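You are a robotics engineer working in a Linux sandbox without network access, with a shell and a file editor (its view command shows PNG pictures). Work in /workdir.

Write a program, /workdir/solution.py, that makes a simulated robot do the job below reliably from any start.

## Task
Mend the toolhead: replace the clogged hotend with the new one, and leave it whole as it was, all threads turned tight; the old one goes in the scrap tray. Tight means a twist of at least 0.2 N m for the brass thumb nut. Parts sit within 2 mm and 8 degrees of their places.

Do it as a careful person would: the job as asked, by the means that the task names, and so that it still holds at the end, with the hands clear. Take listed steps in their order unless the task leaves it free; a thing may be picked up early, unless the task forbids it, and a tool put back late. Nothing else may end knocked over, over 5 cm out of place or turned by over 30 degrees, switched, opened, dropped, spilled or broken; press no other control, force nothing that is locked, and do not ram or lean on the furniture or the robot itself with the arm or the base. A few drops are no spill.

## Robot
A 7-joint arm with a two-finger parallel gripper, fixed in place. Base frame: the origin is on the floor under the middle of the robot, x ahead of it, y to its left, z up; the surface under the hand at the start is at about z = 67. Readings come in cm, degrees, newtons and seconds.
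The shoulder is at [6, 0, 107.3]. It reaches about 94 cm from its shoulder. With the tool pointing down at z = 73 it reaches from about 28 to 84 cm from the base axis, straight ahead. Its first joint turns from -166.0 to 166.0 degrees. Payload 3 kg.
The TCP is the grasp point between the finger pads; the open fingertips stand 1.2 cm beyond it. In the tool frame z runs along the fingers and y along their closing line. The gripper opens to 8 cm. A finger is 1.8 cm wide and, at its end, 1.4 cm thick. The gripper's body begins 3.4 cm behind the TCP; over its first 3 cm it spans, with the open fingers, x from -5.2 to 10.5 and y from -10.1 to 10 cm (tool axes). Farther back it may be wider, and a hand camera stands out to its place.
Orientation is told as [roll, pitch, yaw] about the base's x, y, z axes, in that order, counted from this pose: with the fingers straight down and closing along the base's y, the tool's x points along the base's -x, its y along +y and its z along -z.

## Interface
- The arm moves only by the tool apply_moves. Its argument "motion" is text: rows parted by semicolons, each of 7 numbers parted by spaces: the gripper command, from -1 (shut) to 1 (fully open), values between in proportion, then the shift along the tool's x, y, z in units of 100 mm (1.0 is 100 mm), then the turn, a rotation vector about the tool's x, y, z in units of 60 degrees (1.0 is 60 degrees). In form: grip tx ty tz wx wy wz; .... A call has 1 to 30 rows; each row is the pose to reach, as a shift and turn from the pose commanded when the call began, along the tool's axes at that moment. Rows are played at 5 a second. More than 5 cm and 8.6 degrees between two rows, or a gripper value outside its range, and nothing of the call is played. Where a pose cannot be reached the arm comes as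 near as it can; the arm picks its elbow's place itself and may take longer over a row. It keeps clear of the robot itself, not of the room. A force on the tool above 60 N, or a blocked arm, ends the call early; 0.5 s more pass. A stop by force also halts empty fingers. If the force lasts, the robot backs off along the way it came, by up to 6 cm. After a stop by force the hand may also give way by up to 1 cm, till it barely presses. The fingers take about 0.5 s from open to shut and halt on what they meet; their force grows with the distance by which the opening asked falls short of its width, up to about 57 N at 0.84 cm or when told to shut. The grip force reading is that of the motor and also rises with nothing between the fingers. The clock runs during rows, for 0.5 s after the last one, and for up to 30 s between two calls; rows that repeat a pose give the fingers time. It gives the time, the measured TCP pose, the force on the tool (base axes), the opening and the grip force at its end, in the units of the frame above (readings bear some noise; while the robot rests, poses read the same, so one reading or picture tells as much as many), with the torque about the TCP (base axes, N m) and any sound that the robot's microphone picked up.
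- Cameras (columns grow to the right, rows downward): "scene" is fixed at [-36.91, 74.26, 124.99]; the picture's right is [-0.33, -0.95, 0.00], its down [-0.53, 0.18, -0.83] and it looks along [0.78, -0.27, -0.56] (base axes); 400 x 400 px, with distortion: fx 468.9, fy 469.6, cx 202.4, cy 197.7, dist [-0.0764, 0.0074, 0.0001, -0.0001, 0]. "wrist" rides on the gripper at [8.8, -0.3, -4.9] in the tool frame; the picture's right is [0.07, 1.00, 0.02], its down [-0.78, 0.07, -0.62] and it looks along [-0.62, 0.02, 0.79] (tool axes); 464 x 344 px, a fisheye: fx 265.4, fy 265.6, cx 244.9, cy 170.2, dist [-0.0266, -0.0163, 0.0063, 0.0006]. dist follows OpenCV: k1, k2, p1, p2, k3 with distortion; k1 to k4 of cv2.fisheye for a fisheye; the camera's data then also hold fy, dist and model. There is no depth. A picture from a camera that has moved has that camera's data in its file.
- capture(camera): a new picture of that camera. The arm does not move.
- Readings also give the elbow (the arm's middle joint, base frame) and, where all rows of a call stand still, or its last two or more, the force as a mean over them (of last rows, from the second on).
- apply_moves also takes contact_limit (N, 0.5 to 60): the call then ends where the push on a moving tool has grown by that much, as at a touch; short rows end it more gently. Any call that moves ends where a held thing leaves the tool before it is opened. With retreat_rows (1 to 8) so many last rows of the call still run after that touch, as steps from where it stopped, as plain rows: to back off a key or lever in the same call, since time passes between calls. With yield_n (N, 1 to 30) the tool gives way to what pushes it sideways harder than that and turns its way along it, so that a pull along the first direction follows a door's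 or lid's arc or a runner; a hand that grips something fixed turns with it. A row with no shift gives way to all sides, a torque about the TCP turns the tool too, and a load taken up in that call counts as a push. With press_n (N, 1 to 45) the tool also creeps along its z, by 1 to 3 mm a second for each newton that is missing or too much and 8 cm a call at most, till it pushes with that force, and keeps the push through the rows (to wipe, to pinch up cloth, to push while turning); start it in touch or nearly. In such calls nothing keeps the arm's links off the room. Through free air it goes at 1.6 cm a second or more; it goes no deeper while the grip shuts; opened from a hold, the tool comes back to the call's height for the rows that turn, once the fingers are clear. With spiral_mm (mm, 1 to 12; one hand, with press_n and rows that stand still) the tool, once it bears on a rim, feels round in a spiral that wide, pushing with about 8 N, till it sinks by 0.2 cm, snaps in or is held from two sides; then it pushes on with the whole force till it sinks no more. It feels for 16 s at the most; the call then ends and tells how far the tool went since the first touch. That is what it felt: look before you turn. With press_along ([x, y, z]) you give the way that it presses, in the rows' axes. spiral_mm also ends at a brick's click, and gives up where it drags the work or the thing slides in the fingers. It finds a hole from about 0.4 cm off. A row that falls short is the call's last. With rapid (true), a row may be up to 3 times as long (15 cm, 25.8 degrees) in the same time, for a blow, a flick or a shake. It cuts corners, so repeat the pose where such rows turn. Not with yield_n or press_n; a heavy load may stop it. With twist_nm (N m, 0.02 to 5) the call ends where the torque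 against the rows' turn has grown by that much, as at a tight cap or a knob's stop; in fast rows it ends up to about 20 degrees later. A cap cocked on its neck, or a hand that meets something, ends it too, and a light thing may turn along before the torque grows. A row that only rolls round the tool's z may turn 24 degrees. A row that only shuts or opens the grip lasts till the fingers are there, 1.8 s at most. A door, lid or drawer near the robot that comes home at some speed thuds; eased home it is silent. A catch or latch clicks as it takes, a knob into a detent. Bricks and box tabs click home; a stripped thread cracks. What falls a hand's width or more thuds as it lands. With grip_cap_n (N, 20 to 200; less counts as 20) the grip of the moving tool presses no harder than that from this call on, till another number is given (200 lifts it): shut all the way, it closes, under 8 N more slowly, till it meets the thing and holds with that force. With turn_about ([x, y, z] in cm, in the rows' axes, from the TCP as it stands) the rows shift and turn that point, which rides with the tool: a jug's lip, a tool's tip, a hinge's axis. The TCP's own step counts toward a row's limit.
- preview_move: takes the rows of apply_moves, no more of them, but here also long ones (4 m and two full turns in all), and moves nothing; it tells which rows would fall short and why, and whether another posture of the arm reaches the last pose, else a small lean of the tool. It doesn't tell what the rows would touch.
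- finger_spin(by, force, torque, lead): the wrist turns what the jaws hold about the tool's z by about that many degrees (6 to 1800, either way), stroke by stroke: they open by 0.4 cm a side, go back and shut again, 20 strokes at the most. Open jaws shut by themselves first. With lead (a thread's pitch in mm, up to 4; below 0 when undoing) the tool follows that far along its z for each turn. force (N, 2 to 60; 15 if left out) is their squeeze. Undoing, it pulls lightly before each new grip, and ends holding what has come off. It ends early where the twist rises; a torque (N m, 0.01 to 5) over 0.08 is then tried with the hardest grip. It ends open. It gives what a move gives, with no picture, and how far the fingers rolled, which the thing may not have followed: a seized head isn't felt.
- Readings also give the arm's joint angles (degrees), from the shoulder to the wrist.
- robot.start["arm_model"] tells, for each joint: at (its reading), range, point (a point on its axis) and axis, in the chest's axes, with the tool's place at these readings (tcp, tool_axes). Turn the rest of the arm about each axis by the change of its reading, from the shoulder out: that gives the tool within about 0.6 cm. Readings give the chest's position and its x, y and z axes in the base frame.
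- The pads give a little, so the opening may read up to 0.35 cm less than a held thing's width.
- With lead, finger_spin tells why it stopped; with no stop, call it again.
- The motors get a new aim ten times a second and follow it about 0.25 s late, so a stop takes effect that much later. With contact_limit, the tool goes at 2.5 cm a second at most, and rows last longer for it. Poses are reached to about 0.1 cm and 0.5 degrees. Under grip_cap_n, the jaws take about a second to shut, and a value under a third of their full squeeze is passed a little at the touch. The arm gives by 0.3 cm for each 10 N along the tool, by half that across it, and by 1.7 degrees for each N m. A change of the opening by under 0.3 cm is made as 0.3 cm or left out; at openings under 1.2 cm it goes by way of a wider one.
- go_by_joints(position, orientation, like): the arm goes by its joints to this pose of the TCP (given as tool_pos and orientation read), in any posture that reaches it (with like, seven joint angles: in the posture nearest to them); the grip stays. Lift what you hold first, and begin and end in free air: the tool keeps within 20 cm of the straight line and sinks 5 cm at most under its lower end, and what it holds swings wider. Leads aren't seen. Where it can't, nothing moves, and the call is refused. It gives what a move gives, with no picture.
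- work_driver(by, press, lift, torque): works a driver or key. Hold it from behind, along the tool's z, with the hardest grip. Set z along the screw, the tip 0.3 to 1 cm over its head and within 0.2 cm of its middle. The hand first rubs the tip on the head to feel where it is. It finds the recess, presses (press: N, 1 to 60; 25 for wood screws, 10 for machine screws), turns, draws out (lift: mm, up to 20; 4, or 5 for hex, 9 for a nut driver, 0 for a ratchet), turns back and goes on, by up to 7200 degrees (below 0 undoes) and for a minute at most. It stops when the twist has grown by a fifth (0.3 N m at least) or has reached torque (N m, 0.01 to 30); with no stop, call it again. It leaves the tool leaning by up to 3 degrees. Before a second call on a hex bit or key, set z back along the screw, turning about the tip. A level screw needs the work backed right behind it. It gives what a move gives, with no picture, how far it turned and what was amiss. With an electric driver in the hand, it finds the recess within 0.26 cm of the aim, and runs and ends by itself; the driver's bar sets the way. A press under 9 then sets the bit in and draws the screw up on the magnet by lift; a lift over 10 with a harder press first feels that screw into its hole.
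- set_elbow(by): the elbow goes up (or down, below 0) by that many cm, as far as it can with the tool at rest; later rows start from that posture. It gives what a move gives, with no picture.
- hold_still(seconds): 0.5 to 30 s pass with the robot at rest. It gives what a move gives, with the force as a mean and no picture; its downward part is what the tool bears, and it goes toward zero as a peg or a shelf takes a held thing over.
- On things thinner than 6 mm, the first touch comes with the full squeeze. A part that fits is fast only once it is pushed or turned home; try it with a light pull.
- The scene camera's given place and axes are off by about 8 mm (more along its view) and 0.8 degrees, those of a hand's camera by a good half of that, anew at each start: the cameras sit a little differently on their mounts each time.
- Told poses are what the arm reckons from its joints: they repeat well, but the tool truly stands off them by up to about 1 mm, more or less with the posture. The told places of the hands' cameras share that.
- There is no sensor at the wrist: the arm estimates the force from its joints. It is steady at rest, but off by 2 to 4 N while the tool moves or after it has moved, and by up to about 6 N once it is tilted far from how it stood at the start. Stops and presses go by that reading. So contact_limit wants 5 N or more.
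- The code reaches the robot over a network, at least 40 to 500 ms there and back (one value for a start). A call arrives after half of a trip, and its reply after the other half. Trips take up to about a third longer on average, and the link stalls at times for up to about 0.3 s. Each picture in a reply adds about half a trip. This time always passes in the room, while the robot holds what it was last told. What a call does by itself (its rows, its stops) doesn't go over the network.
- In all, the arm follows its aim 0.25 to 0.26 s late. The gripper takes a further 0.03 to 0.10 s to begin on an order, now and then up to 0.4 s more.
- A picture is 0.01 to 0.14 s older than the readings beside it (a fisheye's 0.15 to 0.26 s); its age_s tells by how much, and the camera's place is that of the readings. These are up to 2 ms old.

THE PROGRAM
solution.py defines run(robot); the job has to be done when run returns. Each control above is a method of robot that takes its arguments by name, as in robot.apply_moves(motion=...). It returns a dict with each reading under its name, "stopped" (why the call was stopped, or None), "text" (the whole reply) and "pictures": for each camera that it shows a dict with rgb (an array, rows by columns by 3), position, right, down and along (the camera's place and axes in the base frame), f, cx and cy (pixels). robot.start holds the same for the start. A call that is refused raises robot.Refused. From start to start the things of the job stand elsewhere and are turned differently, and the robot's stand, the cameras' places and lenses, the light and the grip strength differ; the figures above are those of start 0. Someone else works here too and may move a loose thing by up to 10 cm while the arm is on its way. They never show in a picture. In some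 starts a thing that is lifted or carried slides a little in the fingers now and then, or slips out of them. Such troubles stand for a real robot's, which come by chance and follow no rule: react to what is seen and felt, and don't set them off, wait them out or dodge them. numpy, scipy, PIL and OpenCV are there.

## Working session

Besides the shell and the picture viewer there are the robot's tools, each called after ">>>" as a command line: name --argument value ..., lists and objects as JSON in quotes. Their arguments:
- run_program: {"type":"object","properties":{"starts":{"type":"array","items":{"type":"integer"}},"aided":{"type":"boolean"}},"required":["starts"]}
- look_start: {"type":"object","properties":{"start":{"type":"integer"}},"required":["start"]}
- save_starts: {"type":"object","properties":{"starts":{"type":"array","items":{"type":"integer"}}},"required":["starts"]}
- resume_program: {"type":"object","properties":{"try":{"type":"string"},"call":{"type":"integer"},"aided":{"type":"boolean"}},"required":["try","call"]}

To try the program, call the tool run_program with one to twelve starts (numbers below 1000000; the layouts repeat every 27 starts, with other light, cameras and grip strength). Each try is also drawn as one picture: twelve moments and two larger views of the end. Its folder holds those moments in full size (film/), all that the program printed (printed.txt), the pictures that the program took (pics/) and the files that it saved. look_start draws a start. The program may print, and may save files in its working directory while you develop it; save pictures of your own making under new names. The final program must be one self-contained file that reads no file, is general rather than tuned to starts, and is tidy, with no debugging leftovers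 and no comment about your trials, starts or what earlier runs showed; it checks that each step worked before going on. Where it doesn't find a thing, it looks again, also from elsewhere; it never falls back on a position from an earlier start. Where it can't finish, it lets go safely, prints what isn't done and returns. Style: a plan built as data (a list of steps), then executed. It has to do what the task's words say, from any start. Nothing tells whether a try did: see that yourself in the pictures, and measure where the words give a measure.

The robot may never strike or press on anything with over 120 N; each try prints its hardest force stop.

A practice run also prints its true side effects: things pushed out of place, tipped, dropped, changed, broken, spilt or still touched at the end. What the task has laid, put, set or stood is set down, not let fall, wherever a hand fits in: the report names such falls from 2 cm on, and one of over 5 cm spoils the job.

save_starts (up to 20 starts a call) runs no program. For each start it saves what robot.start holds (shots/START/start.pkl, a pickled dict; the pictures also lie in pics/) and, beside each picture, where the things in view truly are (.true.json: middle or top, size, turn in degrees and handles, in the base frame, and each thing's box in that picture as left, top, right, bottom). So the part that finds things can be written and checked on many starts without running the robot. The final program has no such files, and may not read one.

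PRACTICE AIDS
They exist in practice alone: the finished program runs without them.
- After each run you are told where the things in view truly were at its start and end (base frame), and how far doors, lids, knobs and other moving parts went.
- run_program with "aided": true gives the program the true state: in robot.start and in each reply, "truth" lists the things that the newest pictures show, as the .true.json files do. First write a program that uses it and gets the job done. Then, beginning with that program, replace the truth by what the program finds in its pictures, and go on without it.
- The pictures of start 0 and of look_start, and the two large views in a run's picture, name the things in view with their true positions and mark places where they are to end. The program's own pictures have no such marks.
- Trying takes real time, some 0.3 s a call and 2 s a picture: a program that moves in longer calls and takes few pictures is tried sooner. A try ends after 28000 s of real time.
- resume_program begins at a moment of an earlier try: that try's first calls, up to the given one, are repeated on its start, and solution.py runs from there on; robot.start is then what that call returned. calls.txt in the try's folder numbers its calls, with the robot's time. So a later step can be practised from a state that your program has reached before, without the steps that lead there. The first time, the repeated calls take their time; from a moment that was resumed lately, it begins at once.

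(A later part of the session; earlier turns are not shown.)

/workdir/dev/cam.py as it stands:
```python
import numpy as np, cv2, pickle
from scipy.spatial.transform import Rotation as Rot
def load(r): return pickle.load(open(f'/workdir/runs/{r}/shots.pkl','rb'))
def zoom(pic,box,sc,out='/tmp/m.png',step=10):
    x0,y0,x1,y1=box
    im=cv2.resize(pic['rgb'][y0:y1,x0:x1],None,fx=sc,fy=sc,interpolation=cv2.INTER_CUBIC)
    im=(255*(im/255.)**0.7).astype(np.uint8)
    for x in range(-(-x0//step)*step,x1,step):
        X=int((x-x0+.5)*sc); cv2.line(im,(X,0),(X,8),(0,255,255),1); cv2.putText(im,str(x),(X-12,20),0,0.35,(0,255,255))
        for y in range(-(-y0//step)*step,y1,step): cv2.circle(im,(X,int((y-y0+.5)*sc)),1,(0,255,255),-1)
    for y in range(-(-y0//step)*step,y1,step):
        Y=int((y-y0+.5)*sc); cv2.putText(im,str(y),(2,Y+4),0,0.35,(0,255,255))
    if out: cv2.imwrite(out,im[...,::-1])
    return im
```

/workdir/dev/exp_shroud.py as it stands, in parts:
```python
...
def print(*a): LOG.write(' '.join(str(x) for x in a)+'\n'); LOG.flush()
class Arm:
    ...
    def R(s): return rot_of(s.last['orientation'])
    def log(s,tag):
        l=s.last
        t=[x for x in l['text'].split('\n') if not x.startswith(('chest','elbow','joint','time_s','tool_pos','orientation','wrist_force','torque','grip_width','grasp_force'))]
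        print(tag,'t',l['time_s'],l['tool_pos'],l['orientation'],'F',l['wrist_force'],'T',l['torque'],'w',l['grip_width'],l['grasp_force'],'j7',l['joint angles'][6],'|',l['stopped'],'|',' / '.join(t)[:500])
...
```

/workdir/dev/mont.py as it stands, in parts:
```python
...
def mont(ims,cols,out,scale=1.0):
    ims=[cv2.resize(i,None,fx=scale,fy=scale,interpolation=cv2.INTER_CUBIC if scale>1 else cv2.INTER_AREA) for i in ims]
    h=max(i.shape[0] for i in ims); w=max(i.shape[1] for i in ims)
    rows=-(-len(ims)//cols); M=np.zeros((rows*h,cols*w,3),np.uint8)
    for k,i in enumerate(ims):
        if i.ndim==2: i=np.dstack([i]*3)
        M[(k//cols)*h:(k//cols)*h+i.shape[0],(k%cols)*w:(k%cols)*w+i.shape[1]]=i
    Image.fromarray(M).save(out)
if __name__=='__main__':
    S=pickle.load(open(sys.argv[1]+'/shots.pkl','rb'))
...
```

```bash
cd /workdir && python - <<'E'
import json,glob,numpy as np
for n in range(27):
    f=glob.glob(f'shots/{n}/**/*scene*.true.json',recursive=True)[0]
    T=json.load(open(f)); T=T if isinstance(T,list) else T.get('things',T)
    g=lambda nm:[t for t in T if t['name']==nm and 'centre' in t]
    sh=g('fan shroud')[0]; nw=g('new hotend')[0]; lf=g('toolhead leaflet')
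    y=np.radians(sh['yaw']+90); R=np.array([[np.cos(y),np.sin(y)],[-np.sin(y),np.cos(y)]])
    loc=lambda t:np.round(R@(np.array(t['centre'])-sh['centre'])[:2],1)
    az=np.degrees(np.arctan2(sh['centre'][1],sh['centre'][0]))
    print(n,'j7',round(az-sh['yaw']-90),'new',loc(nw),round(nw['yaw']-sh['yaw']),'leaf',lf and (loc(lf[0]),lf[0]['size'],round(lf[0]['yaw']-sh['yaw'])), set(t['name'] for t in T) if n in(0,4) else '')
E
```

```text
0 j7 24 new [  6.7 -15.5] 172 leaf [] {'new hotend', 'fan shroud', 'brass thumb nut', 'clogged hotend', 'scrap tray'}
1 j7 24 new [-15.8   3.4] -83 leaf [] 
2 j7 28 new [  2.6 -12.2] -46 leaf [] 
3 j7 27 new [-17.6   1.1] -30 leaf [] 
4 j7 24 new [7.6 0.4] 116 leaf [] {'new hotend', 'fan shroud', 'linear bearing', 'brass thumb nut', 'clogged hotend', 'scrap tray'}
5 j7 32 new [  4.3 -12.5] 119 leaf [] 
6 j7 31 new [ 10.5 -24.1] 53 leaf [] 
7 j7 26 new [-12.7  -7.9] -31 leaf [] 
8 j7 -22 new [ -5.6 -17.4] 55 leaf [] 
9 j7 31 new [  9.5 -22.1] 180 leaf [] 
10 j7 30 new [  5.7 -16.4] 187 leaf [] 
11 j7 22 new [ 9.8 -7. ] 147 leaf [] 
12 j7 34 new [-13.9   7.6] 125 leaf [] 
13 j7 26 new [  1.9 -13.6] 114 leaf (array([29.3,  2.8]), [45.6, 18.6, 27.0], 5) 
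14 j7 39 new [-14.2  11.5] -85 leaf (array([31.2, -7.2]), [37.8, 18.7, 26.3], -14) 
15 j7 20 new [ 9.1 -3.5] 192 leaf [] 
16 j7 29 new [-10.4   9.1] 75 leaf [] 
17 j7 30 new [11.  -0.4] -1 leaf [] 
18 j7 23 new [10.5 -4. ] -49 leaf [] 
19 j7 20 new [ -0.7 -15.6] -121 leaf [] 
20 j7 20 new [ 9.5 -7.8] -77 leaf (array([27.8, -7.3]), [47.1, 20.1, 29.1], 6) 
21 j7 30 new [ -7.3 -13.2] 6 leaf [] 
22 j7 30 new [ -9.1 -10.8] 89 leaf [] 
23 j7 24 new [ -0.5 -14.8] 204 leaf [] 
24 j7 28 new [  7.9 -16. ] 161 leaf [] 
25 j7 25 new [-15.1 -15.3] -36 leaf [] 
26 j7 23 new [  0.6 -18.1] 84 leaf [] 
```

```bash
cd /workdir && python - <<'E'
import sys; sys.path.insert(0,'dev')
from cam import *; from mont import mont
ims=[]
for n in (3,4,8,10,13,14,16,18):
    a=load(f'017_start{n}'); ims+=[a[3]['rgb'],a[11]['rgb']]
mont(ims,4,'/tmp/m.png',0.95)
E
```

```text
(no output)
```

View /tmp/m.png

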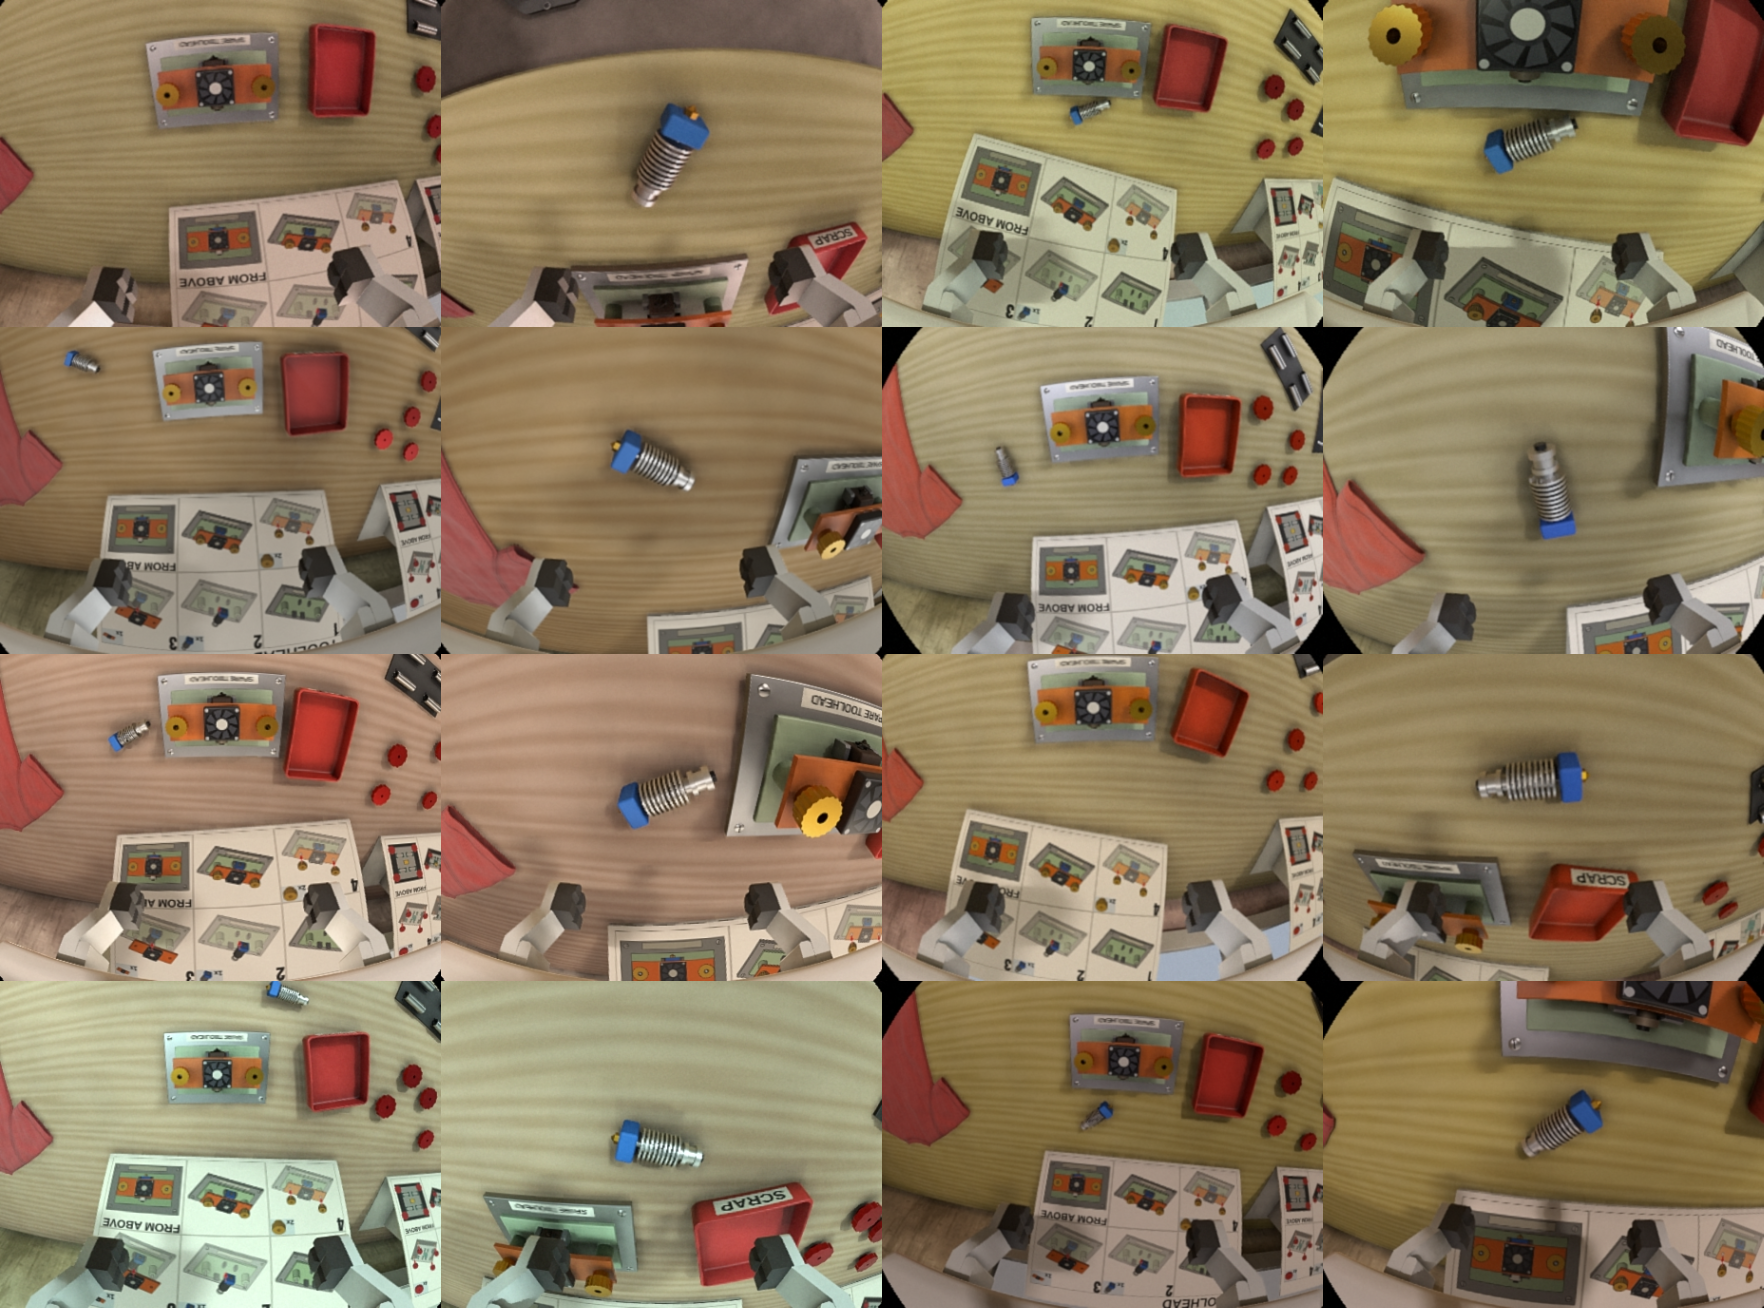

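```bash
mkdir -p /workdir/src && cd /workdir && cat > src/10_geometry.py <<'E'
import itertools

import cv2
import numpy as np
from scipy import ndimage
from scipy.spatial.transform import Rotation


# ---------------------------------------------------------------- geometry (cm, degrees)

def shift(x=0.0, y=0.0, z=0.0):
    pose = np.eye(4)
    pose[:3, 3] = x, y, z
    return pose


def turn(x=0.0, y=0.0, z=0.0):
    """The rotation by a rotation vector, as a pose."""
    pose = np.eye(4)
    pose[:3, :3] = cv2.Rodrigues(np.radians([x, y, z], dtype=float))[0]
    return pose


def grow(scale):
    return np.diag([scale, scale, scale, 1.0])


def apply(pose, points):
    return np.asarray(points, float) @ pose[:3, :3].T + pose[:3, 3]


def unit(vectors):
    return vectors / (np.linalg.norm(vectors, axis=-1, keepdims=True) + 1e-12)


def wrap(angle):
    return (angle + 180.0) % 360.0 - 180.0


def heading(vector):
    return np.degrees(np.arctan2(vector[1], vector[0]))


def angle_between(a, b):
    return np.degrees(np.arccos(np.clip(unit(a) @ unit(b), -1, 1)))


inv = np.linalg.inv
norm = np.linalg.norm
UP = np.array([0.0, 0.0, 1.0])
DOWN = np.diag([-1.0, 1.0, -1.0, 1.0])  # the tool's axes with the fingers straight down


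def tool_pose(reading):
    pose = shift(*reading["tool_pos"])
    pose[:3, :3] = Rotation.from_euler("xyz", reading["orientation"], degrees=True).as_matrix()
    return pose @ DOWN
E
cat > dev/rect.py <<'E'
import sys; sys.path.insert(0,'/workdir/dev')
from cam import *; from mont import mont
exec(open('/workdir/src/10_geometry.py').read())
def campose(pic):
    T=np.eye(4); T[:3,:3]=np.array([pic['right'],pic['down'],pic['along']]).T; T[:3,3]=pic['position']; return T
for r in ('003_start0','010_start0','017_start4'):
    S=load(r)
    for p in S[:9]:
        T=np.eye(4); T[:3,:3]=p['R']; T[:3,3]=p['p']
        M=inv(T)@campose(p)
        print(r,p['tag'],np.round(M[:3,3],3),np.round(Rotation.from_matrix(M[:3,:3]).as_rotvec(degrees=True),2),p['age_s'])
print(p['position'],p['right'],p['p'],p['f'],p['fy'],p['cx'],p['dist'])
E
python dev/rect.py
```

```text
003_start0 leaf [ 8.96  -0.273 -4.803] [-29.42 -29.61  82.34] 0.225
003_start0 leaf2 [ 8.96  -0.305 -4.802] [-29.47 -29.64  82.3 ] 0.241
003_start0 h8 [ 8.904 -0.335 -4.903] [-29.37 -29.6   82.29] 0.223
003_start0 h3 [ 8.894 -0.312 -4.813] [-29.5  -29.64  82.24] 0.25
003_start0 h3 [ 8.927 -0.294 -4.908] [-29.47 -29.67  82.27] 0.242
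003_start0 h3 [ 8.924 -0.294 -4.89 ] [-29.55 -29.6   82.43] 0.229
003_start0 h3 [ 8.892 -0.291 -4.836] [-29.5  -29.83  82.35] 0.241
003_start0 low [ 8.921 -0.312 -4.893] [-29.46 -29.69  82.23] 0.222
003_start0 new [ 8.921 -0.312 -4.893] [-29.46 -29.69  82.23] 0.237
010_start0 gripped [ 8.946 -0.3   -4.836] [-29.39 -29.58  82.3 ] 0.243
010_start0 lifted [ 8.874 -0.307 -4.885] [-29.44 -29.59  82.26] 0.242
010_start0 sdown [ 8.911 -0.294 -4.87 ] [-29.47 -29.67  82.35] 0.237
010_start0 open top [ 8.831 -0.328 -4.895] [-29.5  -29.71  82.37] 0.249
010_start0 open [ 8.933 -0.278 -4.881] [-29.46 -29.59  82.29] 0.231
010_start0 side [ 8.924 -0.254 -4.85 ] [-29.58 -29.73  82.28] 0.225
010_start0 new [ 8.944 -0.329 -4.851] [-29.52 -29.63  82.32] 0.24
010_start0 new [ 8.953 -0.252 -4.865] [-29.54 -29.55  82.38] 0.233
010_start0 new [ 8.938 -0.245 -4.835] [-29.68 -29.7   82.35] 0.251
017_start4 scan [ 9.335 -0.153 -4.707] [-32.49 -28.17  83.78] 0.225
017_start4 scan [ 9.29  -0.13  -4.729] [-32.48 -28.19  83.77] 0.228
017_start4 scan [ 9.316 -0.158 -4.694] [-32.45 -28.19  83.73] 0.228
017_start4 over [ 9.28  -0.182 -4.687] [-32.56 -28.14  83.78] 0.221
017_start4 cal [ 9.302 -0.193 -4.717] [-32.5  -28.22  83.75] 0.231
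017_start4 cal [ 9.33  -0.157 -4.696] [-32.52 -28.18  83.73] 0.208
017_start4 cal [ 9.321 -0.153 -4.681] [-32.53 -28.2   83.7 ] 0.21
017_start4 cal [ 9.322 -0.156 -4.691] [-32.56 -28.15  83.76] 0.22
017_start4 tilt [ 9.37  -0.149 -4.712] [-32.57 -28.13  83.73] 0.226
[17.08 64.99 88.89] [-0.7781  0.6261  0.0494] [21.68 70.47 81.22] 261.0 261.2 226.6 [-0.0109 -0.0158  0.0036 -0.0005]
```

```bash
cd /workdir && cat > dev/rect.py <<'E'
import sys; sys.path.insert(0,'/workdir/dev')
from cam import *; from mont import mont
exec(open('/workdir/src/10_geometry.py').read())
def campose(pic):
    T=np.eye(4); T[:3,:3]=np.array([pic['right'],pic['down'],pic['along']]).T; T[:3,3]=pic['position']; return T
def proj(pic,P):
    c=apply(inv(campose(pic)),P); r=np.hypot(c[...,0],c[...,1])+1e-9; t=np.arctan2(r,c[...,2]); k=pic['dist']
    d=t*(1+k[0]*t**2+k[1]*t**4+k[2]*t**6+k[3]*t**8)/r
    return np.stack([pic['f']*d*c[...,0]+pic['cx'],pic['fy']*d*c[...,1]+pic['cy']],-1)
def rect(pic,T,z,xr=(-8,6),yr=(-9,9),ppc=45):
    X,Y=np.mgrid[xr[0]:xr[1]:1/ppc,yr[0]:yr[1]:1/ppc]
    px=proj(pic,apply(T,np.stack([X,Y,0*X+z],-1))).astype(np.float32)
    im=cv2.remap(pic['rgb'],px[...,0],px[...,1],cv2.INTER_CUBIC)
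    for x in range(xr[0],xr[1]):
        cv2.putText(im,str(x),(0,int((x-xr[0])*ppc)+4),0,0.4,(0,255,255))
        for y in range(yr[0],yr[1]):
            cv2.circle(im,(int((y-yr[0])*ppc),int((x-xr[0])*ppc)),1,(0,255,255),-1)
            cv2.putText(im,str(y),(int((y-yr[0])*ppc)-5,10),0,0.4,(0,255,255))
    return im
if __name__=='__main__':
    T=shift(28.43,55.37,67)@turn(z=39)@grow(0.9)
    a=load('011_start0'); b=load('003_start0')
    mont([rect(a[4],T,0.6),rect(a[5],T,0.6),rect(a[4],T,1.2),rect(a[5],T,1.2)],2,'/tmp/m.png')
E
python dev/rect.py
```

```text
(no output)
```

View /tmp/m.png

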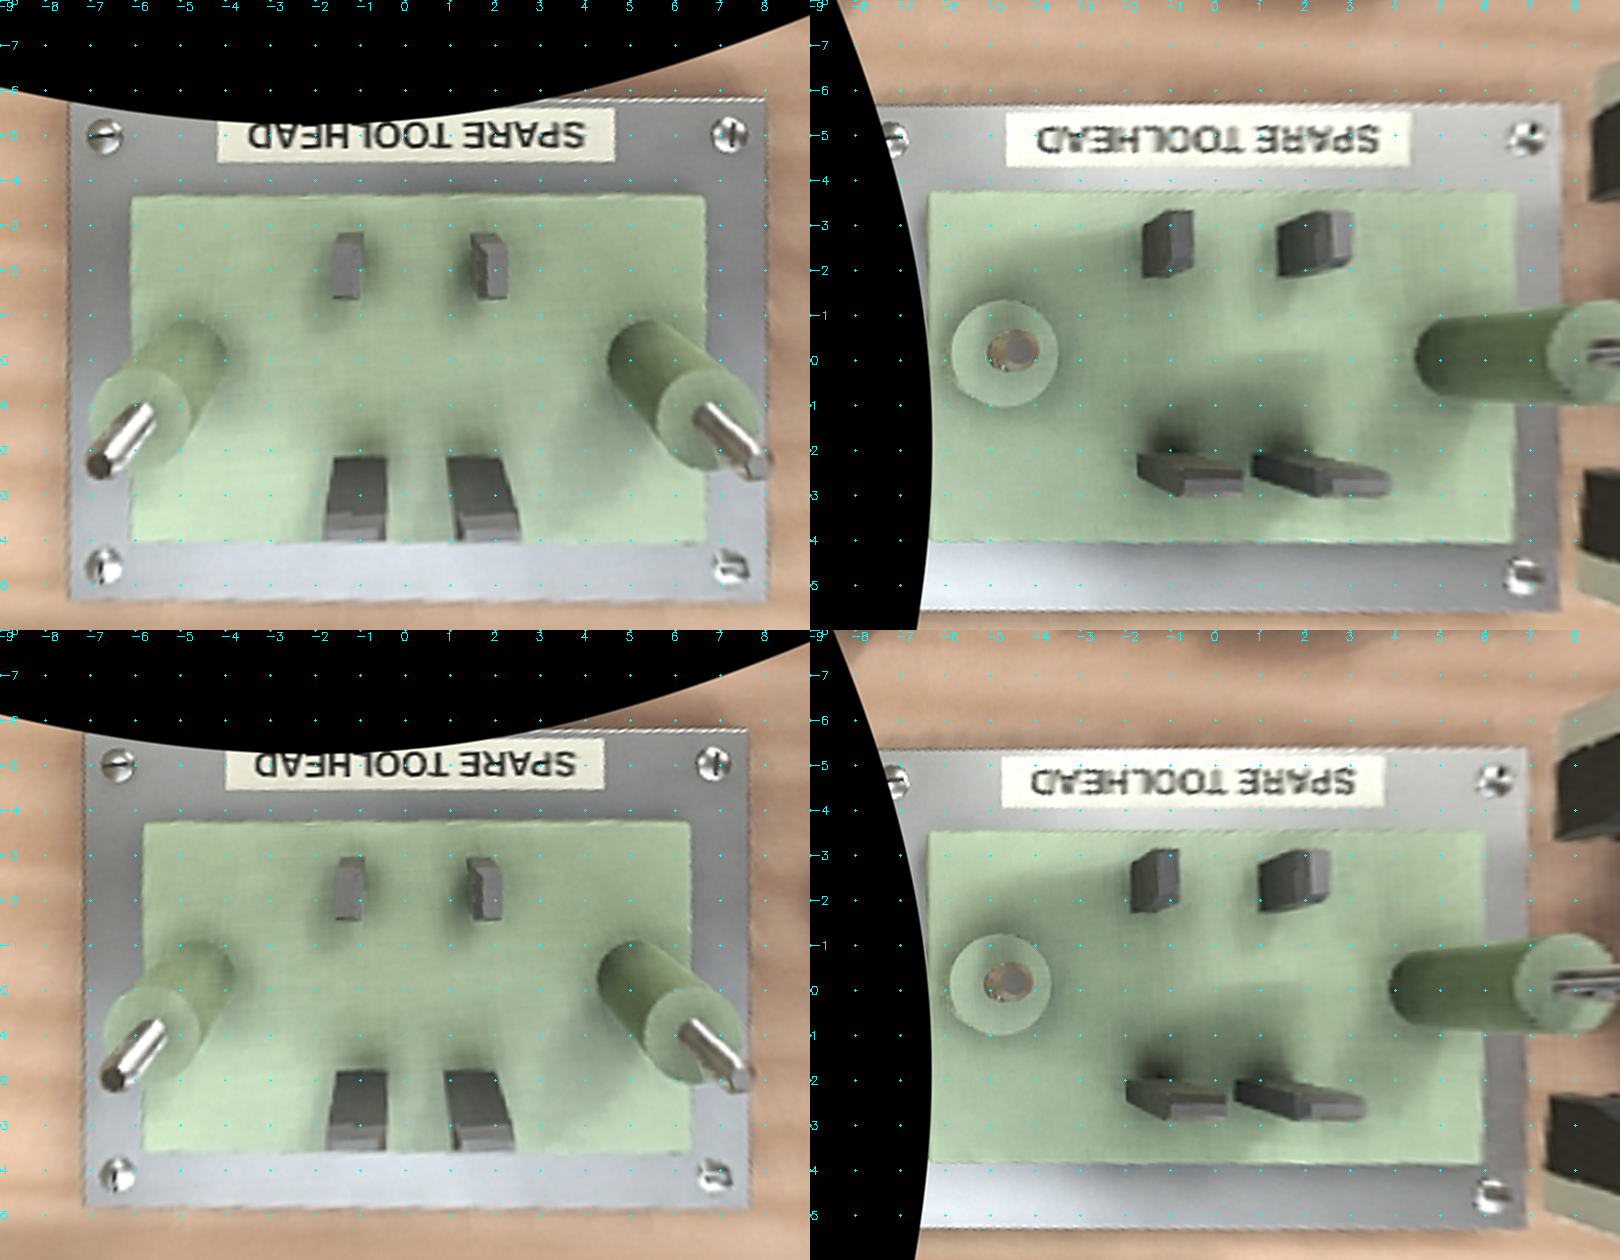

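```bash
cd /workdir && cat > src/30_camera.py <<'E'


# ---------------------------------------------------------------- pictures

def tone(rgb):
    """Colours as (brightness, red against green, yellow against blue) on a log scale, where
    a colour cast is a mere offset and a shadow counts for little."""
    mix = np.array([[0.2, 0.2, 0.2], [0.707, -0.707, 0.0], [0.408, 0.408, -0.816]], np.float32)
    return np.log(np.maximum(np.asarray(rgb, np.float32), 0) + 10) @ mix.T


class View:
    """A picture with its lens, the camera's told pose and the hand as it stood."""

    def __init__(self, picture, hand=(), eye=np.eye(4)):
        self.rgb = np.asarray(picture["rgb"], np.float32)
        self.focal = np.array([picture["f"], picture.get("fy", picture["f"])])
        self.centre = np.array([picture["cx"], picture["cy"]])
        self.bend = np.r_[picture["dist"][3::-1], 1.0]
        axes = np.array([picture["right"], picture["down"], picture["along"]]).T
        self.told = shift(*picture["position"])
        self.told[:3, :3] = Rotation.from_matrix(axes).as_matrix()
        self.hand = list(hand)
        self.eye = eye

    @property
    def pose(self):
        return self.told @ self.eye

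    def project(self, points):
        local = apply(inv(self.pose), points)
        across = norm(local[..., :2], axis=-1, keepdims=True) + 1e-9
        angle = np.minimum(np.arctan2(across, local[..., 2:]), 1.5)
        bent = angle * np.polyval(self.bend, angle ** 2)
        return local[..., :2] / across * bent * self.focal + self.centre

    def rays(self, pixels):
        flat = (np.asarray(pixels, float) - self.centre) / self.focal
        bent = angle = norm(flat, axis=-1, keepdims=True) + 1e-9
        for _ in range(6):
            angle = bent / np.polyval(self.bend, np.minimum(angle, 1.5) ** 2)
        return np.concatenate([flat / bent * np.sin(angle), np.cos(angle)], -1) @ self.pose[:3, :3].T

    def on_level(self, pixels, z):
        """Where the rays through these pixels meet the level z."""
        origin, rays = self.pose[:3, 3], self.rays(pixels)
        return origin + rays * (z - origin[2]) / np.minimum(rays[..., 2:], -0.05)

    def covers(self, pixels, margin=3):
        size = np.array(self.rgb.shape[1::-1])
        framed = np.all((pixels >= margin) & (pixels <= size - 1 - margin), -1)
        return framed & (norm((pixels - self.centre) / self.focal, axis=-1) < LENS_EDGE)

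    def colours(self, pixels):
        flat = np.asarray(pixels, np.float32).reshape(-1, 2)
        grid = np.resize(flat, (len(flat) // 1024 + 1, 1024, 2))
        found = cv2.remap(self.rgb, grid, None, cv2.INTER_CUBIC, borderMode=cv2.BORDER_REPLICATE)
        return found.reshape(-1, 3)[:len(flat)].reshape(*np.shape(pixels)[:-1], 3)

    def paints(self, bodies, pixels):
        """The depth and the paint that these bodies and the hand would show at the pixels."""
        origin, rays = self.pose[:3, 3], self.rays(pixels)
        depth, paint = np.full(len(rays), np.inf), np.full(len(rays), BENCH)
        for shape, pose in list(bodies) + self.hand:
            reach, hit = shape.cast(pose, origin, rays)
            paint = np.where(reach < depth, hit, paint)
            depth = np.minimum(depth, reach)
        return depth, paint

    def edges(self, body, bodies, reach, spacing):
        """The body's visible edge points, each with the normal and place of the picture's edge
        that matches it within reach (pixels), and how clear that edge is (0 to 1)."""
        shape, pose = body
        origin = self.pose[:3, 3]
        local_eye = apply(inv(pose), origin)
        points, along = shape.outline(local_eye, spacing * norm(local_eye) / self.focal[0])
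        pixels = self.project(apply(pose, points))
        keep = self.covers(pixels)
        points, along, pixels = points[keep], along[keep], pixels[keep]
        tangent = unit(self.project(apply(pose, points + 0.01 * along)) - pixels)
        normal = tangent[:, ::-1] * [1, -1]
        depth, paint = self.paints(bodies, np.vstack([pixels, pixels - normal, pixels + normal]))
        _, before, after = paint.reshape(3, -1)
        contrast = TONES[after] - TONES[before]
        keep = ((depth[:len(points)] > norm(apply(pose, points) - origin, axis=1) - 0.08)
                & (before != HAND) & (after != HAND) & (norm(contrast, axis=1) > 0.12))
        points, pixels, tangent, normal, contrast = (
            a[keep] for a in (points, pixels, tangent, normal, contrast))

        steps = np.arange(-reach - 2, reach + 2.1, 0.5)
        line = pixels[:, None] + steps[:, None] * normal[:, None]
        profile = sum(self.colours(line + side * tangent[:, None]) for side in (-1, 0, 1)) / 3
        toned = tone(profile)
        change = toned[:, 7:-1] - toned[:, 1:-7]
        size = norm(contrast, axis=1)[:, None]
        rise = np.einsum("nkc,nc->nk", change, contrast) / size
        rise = np.maximum(rise, 0) ** 3 / ((change ** 2).sum(-1) + 1e-6) / size
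        best = np.argmax(rise * np.exp(-0.7 * (steps[4:-4] / reach) ** 2), 1)
        rows = np.arange(len(best))[:, None]
        clear = np.clip(2.5 * rise[rows[:, 0], best], 0, 1)

        near = profile[rows, best[:, None] + np.arange(9)]
        slope = np.einsum("nkc,nc->nk", np.diff(near, axis=1), near[:, 7] - near[:, 1])
        slope = np.maximum(slope - 0.3 * slope.max(1, keepdims=True, initial=0), 0) + 1e-6
        offset = steps[best + 4] + slope @ np.arange(-1.75, 2, 0.5) / slope.sum(1)
        return points, normal, pixels + offset[:, None] * normal, clear


def fit(views, build, spread, reaches=(6, 4, 2, 2), others=(), spacing=3.0):
    """Moves modelled bodies until their edges lie on those in the views.

    build(x) gives the bodies, as (shape, pose), for the parameters x; these start at zero and
    are expected within spread. Returns x and the share of the outlines that the views confirm."""
    spread = np.asarray(spread, float)
    x, confirmed = np.zeros(len(spread)), 0.0
    for reach in reaches:
        bodies = build(x)
        matches = [(view, i, *view.edges(body, [*bodies, *others], reach, spacing))
                   for view in views for i, body in enumerate(bodies)]
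        clear = np.concatenate([match[-1] for match in matches])
        if len(clear) < 12:
            return x, 0.0

        def misses(x):
            bodies = build(x)
            return np.concatenate([
                ((view.project(apply(bodies[i][1], points)) - seen) * normal).sum(1)
                for view, i, points, normal, seen, _ in matches])

        miss = misses(x)
        slopes = np.array([(misses(x + nudge) - miss) / 0.01 for nudge in np.diag(0.01 * spread)]).T
        step = np.zeros(len(x))
        for width in np.geomspace(reach, 0.2 * reach, 8):
            weighted = slopes.T * (clear ** 2 / (1 + ((miss + slopes @ step) / width) ** 2) ** 2)
            step = np.linalg.solve(weighted @ slopes + np.eye(len(x)), -weighted @ miss - x / spread)
        x = x + step * spread
        confirmed = float(np.mean(clear * (np.abs(misses(x)) < 1.0)))
    return x, confirmed
E
cat > dev/shape.py <<'E'

LENS_EDGE = 1.0
PAINTS = {
    "bench": (175, 150, 110), "hand": (0, 0, 0), "grey": (140, 143, 150), "green": (160, 190, 150),
    "white": (225, 225, 215), "slate": (90, 90, 92), "steel": (150, 145, 140),
    "orange": (200, 110, 45), "black": (45, 45, 48), "brass": (190, 150, 50),
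    "knurl": (140, 90, 15), "hole": (50, 30, 12), "blue": (45, 95, 180), "burnt": (60, 45, 35),
    "red": (180, 45, 40),
}
TONES = tone(list(PAINTS.values()))
BENCH, HAND = 0, 1


def box(paint, x, y, z):
    return paint, (x, y, z), (0, 0, 0)


def post(paint, x, y, radius, z):
    return paint, ((x - radius, x + radius), (y - radius, y + radius), z), (1, 1, 0)


def rod(paint, x, radius):
    return paint, (x, (-radius, radius), (-radius, radius)), (0, 1, 1)


class Shape:
    """A thing made of painted boxes and cylinders."""

    def __init__(self, *solids):
        paints, spans, rounds = zip(*solids)
        spans = np.array(spans, float)
        self.paint = np.array([list(PAINTS).index(paint) for paint in paints])
        self.middle, self.half = spans.mean(2), np.ptp(spans, axis=2) / 2
        self.round = np.array(rounds, bool)

    def cast(self, pose, origin, rays):
        """How far each ray goes till it meets the shape, and the paint that it meets."""
        back = inv(pose)
        start = (apply(back, origin) - self.middle) / self.half
        way = (rays @ back[:3, :3].T)[:, None] / self.half + 1e-12
        a = (way ** 2 * self.round).sum(2) + 1e-12
        b = (way * start * self.round).sum(2)
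        root = b * b - a * ((start ** 2 * self.round).sum(1) - 1)
        chord = np.sqrt(np.maximum(root, 0))
        enter = np.maximum((-start / way - 1 / np.abs(way)).max(2), (-b - chord) / a)
        leave = np.minimum((-start / way + 1 / np.abs(way)).min(2), (-b + chord) / a)
        depth = np.where((root > 0) & (enter < leave) & (enter > 0), enter, np.inf)
        return depth.min(1), self.paint[depth.argmin(1)]

    def outline(self, eye, spacing):
        """Points, with their directions, on the edges and on the contours as seen from eye."""
        points, along = [], []
        axes = np.eye(3)
        self.owner=[]
        for k,(middle, half, curved) in enumerate(zip(self.middle, self.half, self.round)):
            if curved.any():
                (u, v), (axis,) = axes[curved], axes[~curved]
                radius, seen = half @ u, (eye - middle) / half
                angles = np.linspace(0, 2 * np.pi, int(6.3 * radius / spacing) + 6, endpoint=False)
                cos, sin = np.cos(angles)[:, None], np.sin(angles)[:, None]
                for end in (-1, 1) if half @ axis > 0.02 else (0,):
                    points.append(middle + half * (cos * u + sin * v + end * axis))
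                    along.append(cos * v - sin * u)
                graze = np.arccos(1 / max(np.hypot(seen @ u, seen @ v), 1.0))
                angles = np.arctan2(seen @ v, seen @ u) + np.array([-graze, graze])
                lines = [(np.cos(a) * u + np.sin(a) * v, axis) for a in angles]
            else:
                lines = [(a * axes[i - 1] + b * axes[i - 2], axes[i])
                         for i in range(3) for a in (-1, 1) for b in (-1, 1)]
            for corner, axis in lines:
                count = int(2 * (half @ axis) / spacing)
                places = np.linspace(-1, 1, count + 2)[1:-1, None]
                points.append(middle + half * (corner + places * axis))
                along.append(np.tile(axis, (count, 1)))
            self.owner+= [k]*(sum(len(p) for p in points)-len(self.owner))
        self.lastpts=np.vstack(points)
        return np.vstack(points), np.vstack(along)
E
cat > dev/v0.py <<'E'
import sys; sys.path.insert(0,'/workdir/dev')
from cam import *; from mont import mont
exec(open('/workdir/src/10_geometry.py').read()); exec(open('/workdir/src/30_camera.py').read()); exec(open('/workdir/dev/shape.py').read())
D=dict(bx0=-5.75,bx1=5.3,by=7.6,bz=0.6,cx0=-3.7,cx1=3.7,cy=6.15,cz=1.05,lx0=-5.5,lx1=-4.4,ly=4.3,
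 sy=4.8,pr=0.85,pz=3.67,sr=0.27,sz=4.9,kx0=-2.8,kx1=-1.8,ky0=1.2,ky1=1.7,kz=2.6,fx0=1.8,fx1=2.35,fy0=0.62,fy1=1.7,fz=3.1,
 px=2.13,py=6.0,pt=0.45,fan=1.97,ft=1.55,hub=0.6,dot=1.6,dr=0.2,hr=0.33,nr=1.18,nh=1.85,ncr=0.7,nch=0.6,nhr=0.28,
 hz=2.45,h0=-3.25,h1=-2.85,h2=-1.8,hy=1.1,hzz=1.1,f0=-1.65,f1=1.5,fr=1.1,c0=1.55,c1=1.8,c2=2.4,c3=2.8,cr=0.8,gr=0.6,t1=3.2,tr=0.33,zr=0.3)
def models(D):
    d=type('d',(),D); S=(-1,1)
    base=Shape(box('grey',(d.bx0,d.bx1),(-d.by,d.by),(0,d.bz)),box('white',(d.lx0,d.lx1),(-d.ly,d.ly),(d.bz-0.3,d.bz+0.02)),
      box('green',(d.cx0,d.cx1),(-d.cy,d.cy),(d.bz,d.cz)),
      *[post('green',0,s*d.sy,d.pr,(d.cz,d.pz)) for s in S],*[post('steel',0,s*d.sy,d.sr,(d.pz,d.sz)) for s in S],
      *[box('slate',(d.kx0,d.kx1),(s*d.ky0,s*d.ky1),(d.cz,d.kz)) for s in S],*[box('slate',(d.fx0,d.fx1),(s*d.fy0,s*d.fy1),(d.cz,d.fz)) for s in S])
    shroud=Shape(box('orange',(-d.px,d.px),(-d.py,d.py),(0,d.pt)),box('black',(-d.fan,d.fan),(-d.fan,d.fan),(d.pt,d.ft)),post('white',0,0,d.hub,(d.ft,d.ft+0.02)),
      *[post('white',a*d.dot,b*d.dot,d.dr,(d.ft,d.ft+0.02)) for a in S for b in S],*[post('hole',0,s*d.sy,d.hr,(d.pt,d.pt+0.01)) for s in S])
    nut=Shape(post('knurl',0,0,d.ncr,(0,d.nch)),post('knurl',0,0,d.nr,(d.nch,d.nh)),post('brass',0,0,d.nr,(d.nh,d.nh+0.01)),post('hole',0,0,d.nhr,(d.nh,d.nh+0.02)))
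    def hot(b,m,z): return Shape(box(b,(d.h1,d.h2),(-d.hy,d.hy),(-d.hzz,d.hzz)),rod(z,(d.h0,d.h1),d.zr),rod(m,(d.f0,d.f1),d.fr),rod(m,(d.c0,d.c1),d.cr),rod(m,(d.h2,d.c2),d.gr),rod(m,(d.c2,d.c3),d.cr),rod('black',(d.c3,d.t1),d.tr))
    return dict(base=base,shroud=shroud,nut=nut,old=hot('burnt','burnt','burnt'),new=hot('blue','steel','brass'))
FINGER=Shape(box('hand',(-1.1,1.1),(-0.1,1.6),(-1.3,1.35)),box('hand',(-1.1,1.1),(0.6,3.2),(-3.6,-0.5)))
PALM=Shape(box('hand',(-4,3.0),(-11,11),(-8,-3.3)))
def hand(T,w): return [(FINGER,T@shift(y=w/2)),(FINGER,T@turn(z=180)@shift(y=w/2)),(PALM,T)]
def tp(p):
    T=np.eye(4); T[:3,:3]=p['R']; T[:3,3]=p['p']; return T
def mk(p,eye=np.eye(4)):
    v=View(p,hand(tp(p),p['w']),eye); v.tool=tp(p); v.pic=p; return v
def draw(v,bodies,others=(),sc=3,reach=2,crop=True,handm=False):
    im=cv2.resize(np.clip(v.rgb,0,255).astype(np.uint8),None,fx=sc,fy=sc,interpolation=cv2.INTER_CUBIC); P=[]
    if handm:
        g=np.stack(np.meshgrid(np.arange(0,464,4),np.arange(0,344,4)),-1).reshape(-1,2)
        for q in g[(v.paints([],g)[1]==HAND)|~v.covers(g)]: cv2.circle(im,tuple(int((a+.5)*sc) for a in q),1,(255,0,255),-1)
    for b in bodies:
        pts,n,seen,cl=v.edges(b,[*bodies,*others],reach,3.0); px=v.project(apply(b[1],pts)); P.append(px)
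        for a,s,c in zip(px,seen,cl):
            A=tuple(int((q+.5)*sc) for q in a); B=tuple(int((q+.5)*sc) for q in s)
            if c>0.4: cv2.line(im,A,B,(255,255,0),1)
            cv2.circle(im,A,1,(0,255,0) if c>0.4 and norm(a-s)<1 else (255,0,0) if c>0.4 else (0,120,255),-1)
    if crop and P and len(np.vstack(P)):
        P=np.vstack(P); lo=np.maximum(P.min(0)-12,0)*sc; hi=(P.max(0)+12)*sc; im=im[int(lo[1]):int(hi[1]),int(lo[0]):int(hi[0])]
    return im
def things(tr,name): return [t for t in tr if t['name']==name and 'centre' in t]
def eyeof(e): return shift(*e[:3])@turn(*e[3:6])
def assembled(M,D,T,dn=(0,0)):
    return [(M['base'],T),(M['shroud'],T@shift(z=D['pz']))]+[(M['nut'],T@shift(0,s*D['sy'],D['pz']+D['pt']+k)) for s,k in zip((-1,1),dn)]
E
cat > dev/t1.py <<'E'
exec(open('/workdir/dev/v0.py').read())
import time
M=models(D); out={}
for n in (1,3,4,8,10,13,14,16,18):
    S=load(f'017_start{n}'); sh=things(S[4]['truth'],'fan shroud')[0]; s=sh['size'][0]/12
    T0=shift(*sh['centre'][:2],sh['centre'][2]-s*4.44)@turn(z=sh['yaw']+90)@grow(s)
    V=[mk(S[i]) for i in (3,4,5,6,7,8,9,13)]
    def build(x):
        for v in V: v.eye=eyeof(x[5:11])
        return assembled(M,D,T0@shift(*x[:3])@turn(z=x[3])@grow(1+x[4]),x[11:13])
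    t=time.time()
    x,c=fit(V,build,[.5,.5,.5,3,.03,.4,.4,.4,.6,.6,.6,.1,.1],(12,8,5,3,2,2),others=[(M['old'],T0@shift(z=D['hz']))])
    print(n,np.round(x,3),round(c,2),round(time.time()-t,1))
    B=build(x); out[n]=(B[0][1],x[5:11],x[11:])
    if n==1: mont([draw(V[i],B,[(M['old'],T0@shift(z=D['hz']))],sc=3) for i in (2,3,5,7)],2,'/tmp/m.png')
pickle.dump(out,open('/tmp/fits.pkl','wb'))
E
python dev/t1.py
```

```text
1 [-0.047  0.008 -0.181  0.436 -0.006  0.062  0.135 -0.258  0.441  0.255
 -0.393  0.075  0.035] 0.45 2.9
3 [ 0.049 -0.026  0.126 -0.066 -0.005  0.27   0.464  0.771 -0.306 -0.57
  0.478  0.229  0.109] 0.43 3.1
4 [ 0.053 -0.015  0.618 -0.599 -0.028 -0.337  0.623 -0.524  0.892  0.656
  0.301  0.169  0.109] 0.44 2.7
8 [-0.019 -0.036 -0.016 -0.025  0.002  0.338  0.242 -0.748  0.529  0.634
  0.326  0.033  0.032] 0.41 2.6
10 [ 0.024 -0.042 -0.068  0.021  0.003 -0.036  0.23   0.314  0.155  0.255
  0.281  0.19   0.047] 0.47 2.7
13 [-0.005 -0.037  0.048  0.155  0.001  0.007  0.071 -0.488 -0.112  0.314
 -0.169  0.048  0.045] 0.44 2.8
14 [ 0.048  0.029  0.121  0.044 -0.007  0.105  0.523  0.601 -0.561  0.179
  0.58   0.2    0.161] 0.45 2.9
16 [ 0.033 -0.001  0.106 -0.637 -0.008  0.156  0.433  1.     0.362  0.339
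  0.374  0.173  0.127] 0.49 2.5
18 [-0.057  0.079  0.212 -0.375 -0.015 -0.094  0.677  0.231  0.689  0.241
  0.667  0.126  0.14 ] 0.49 2.4
```

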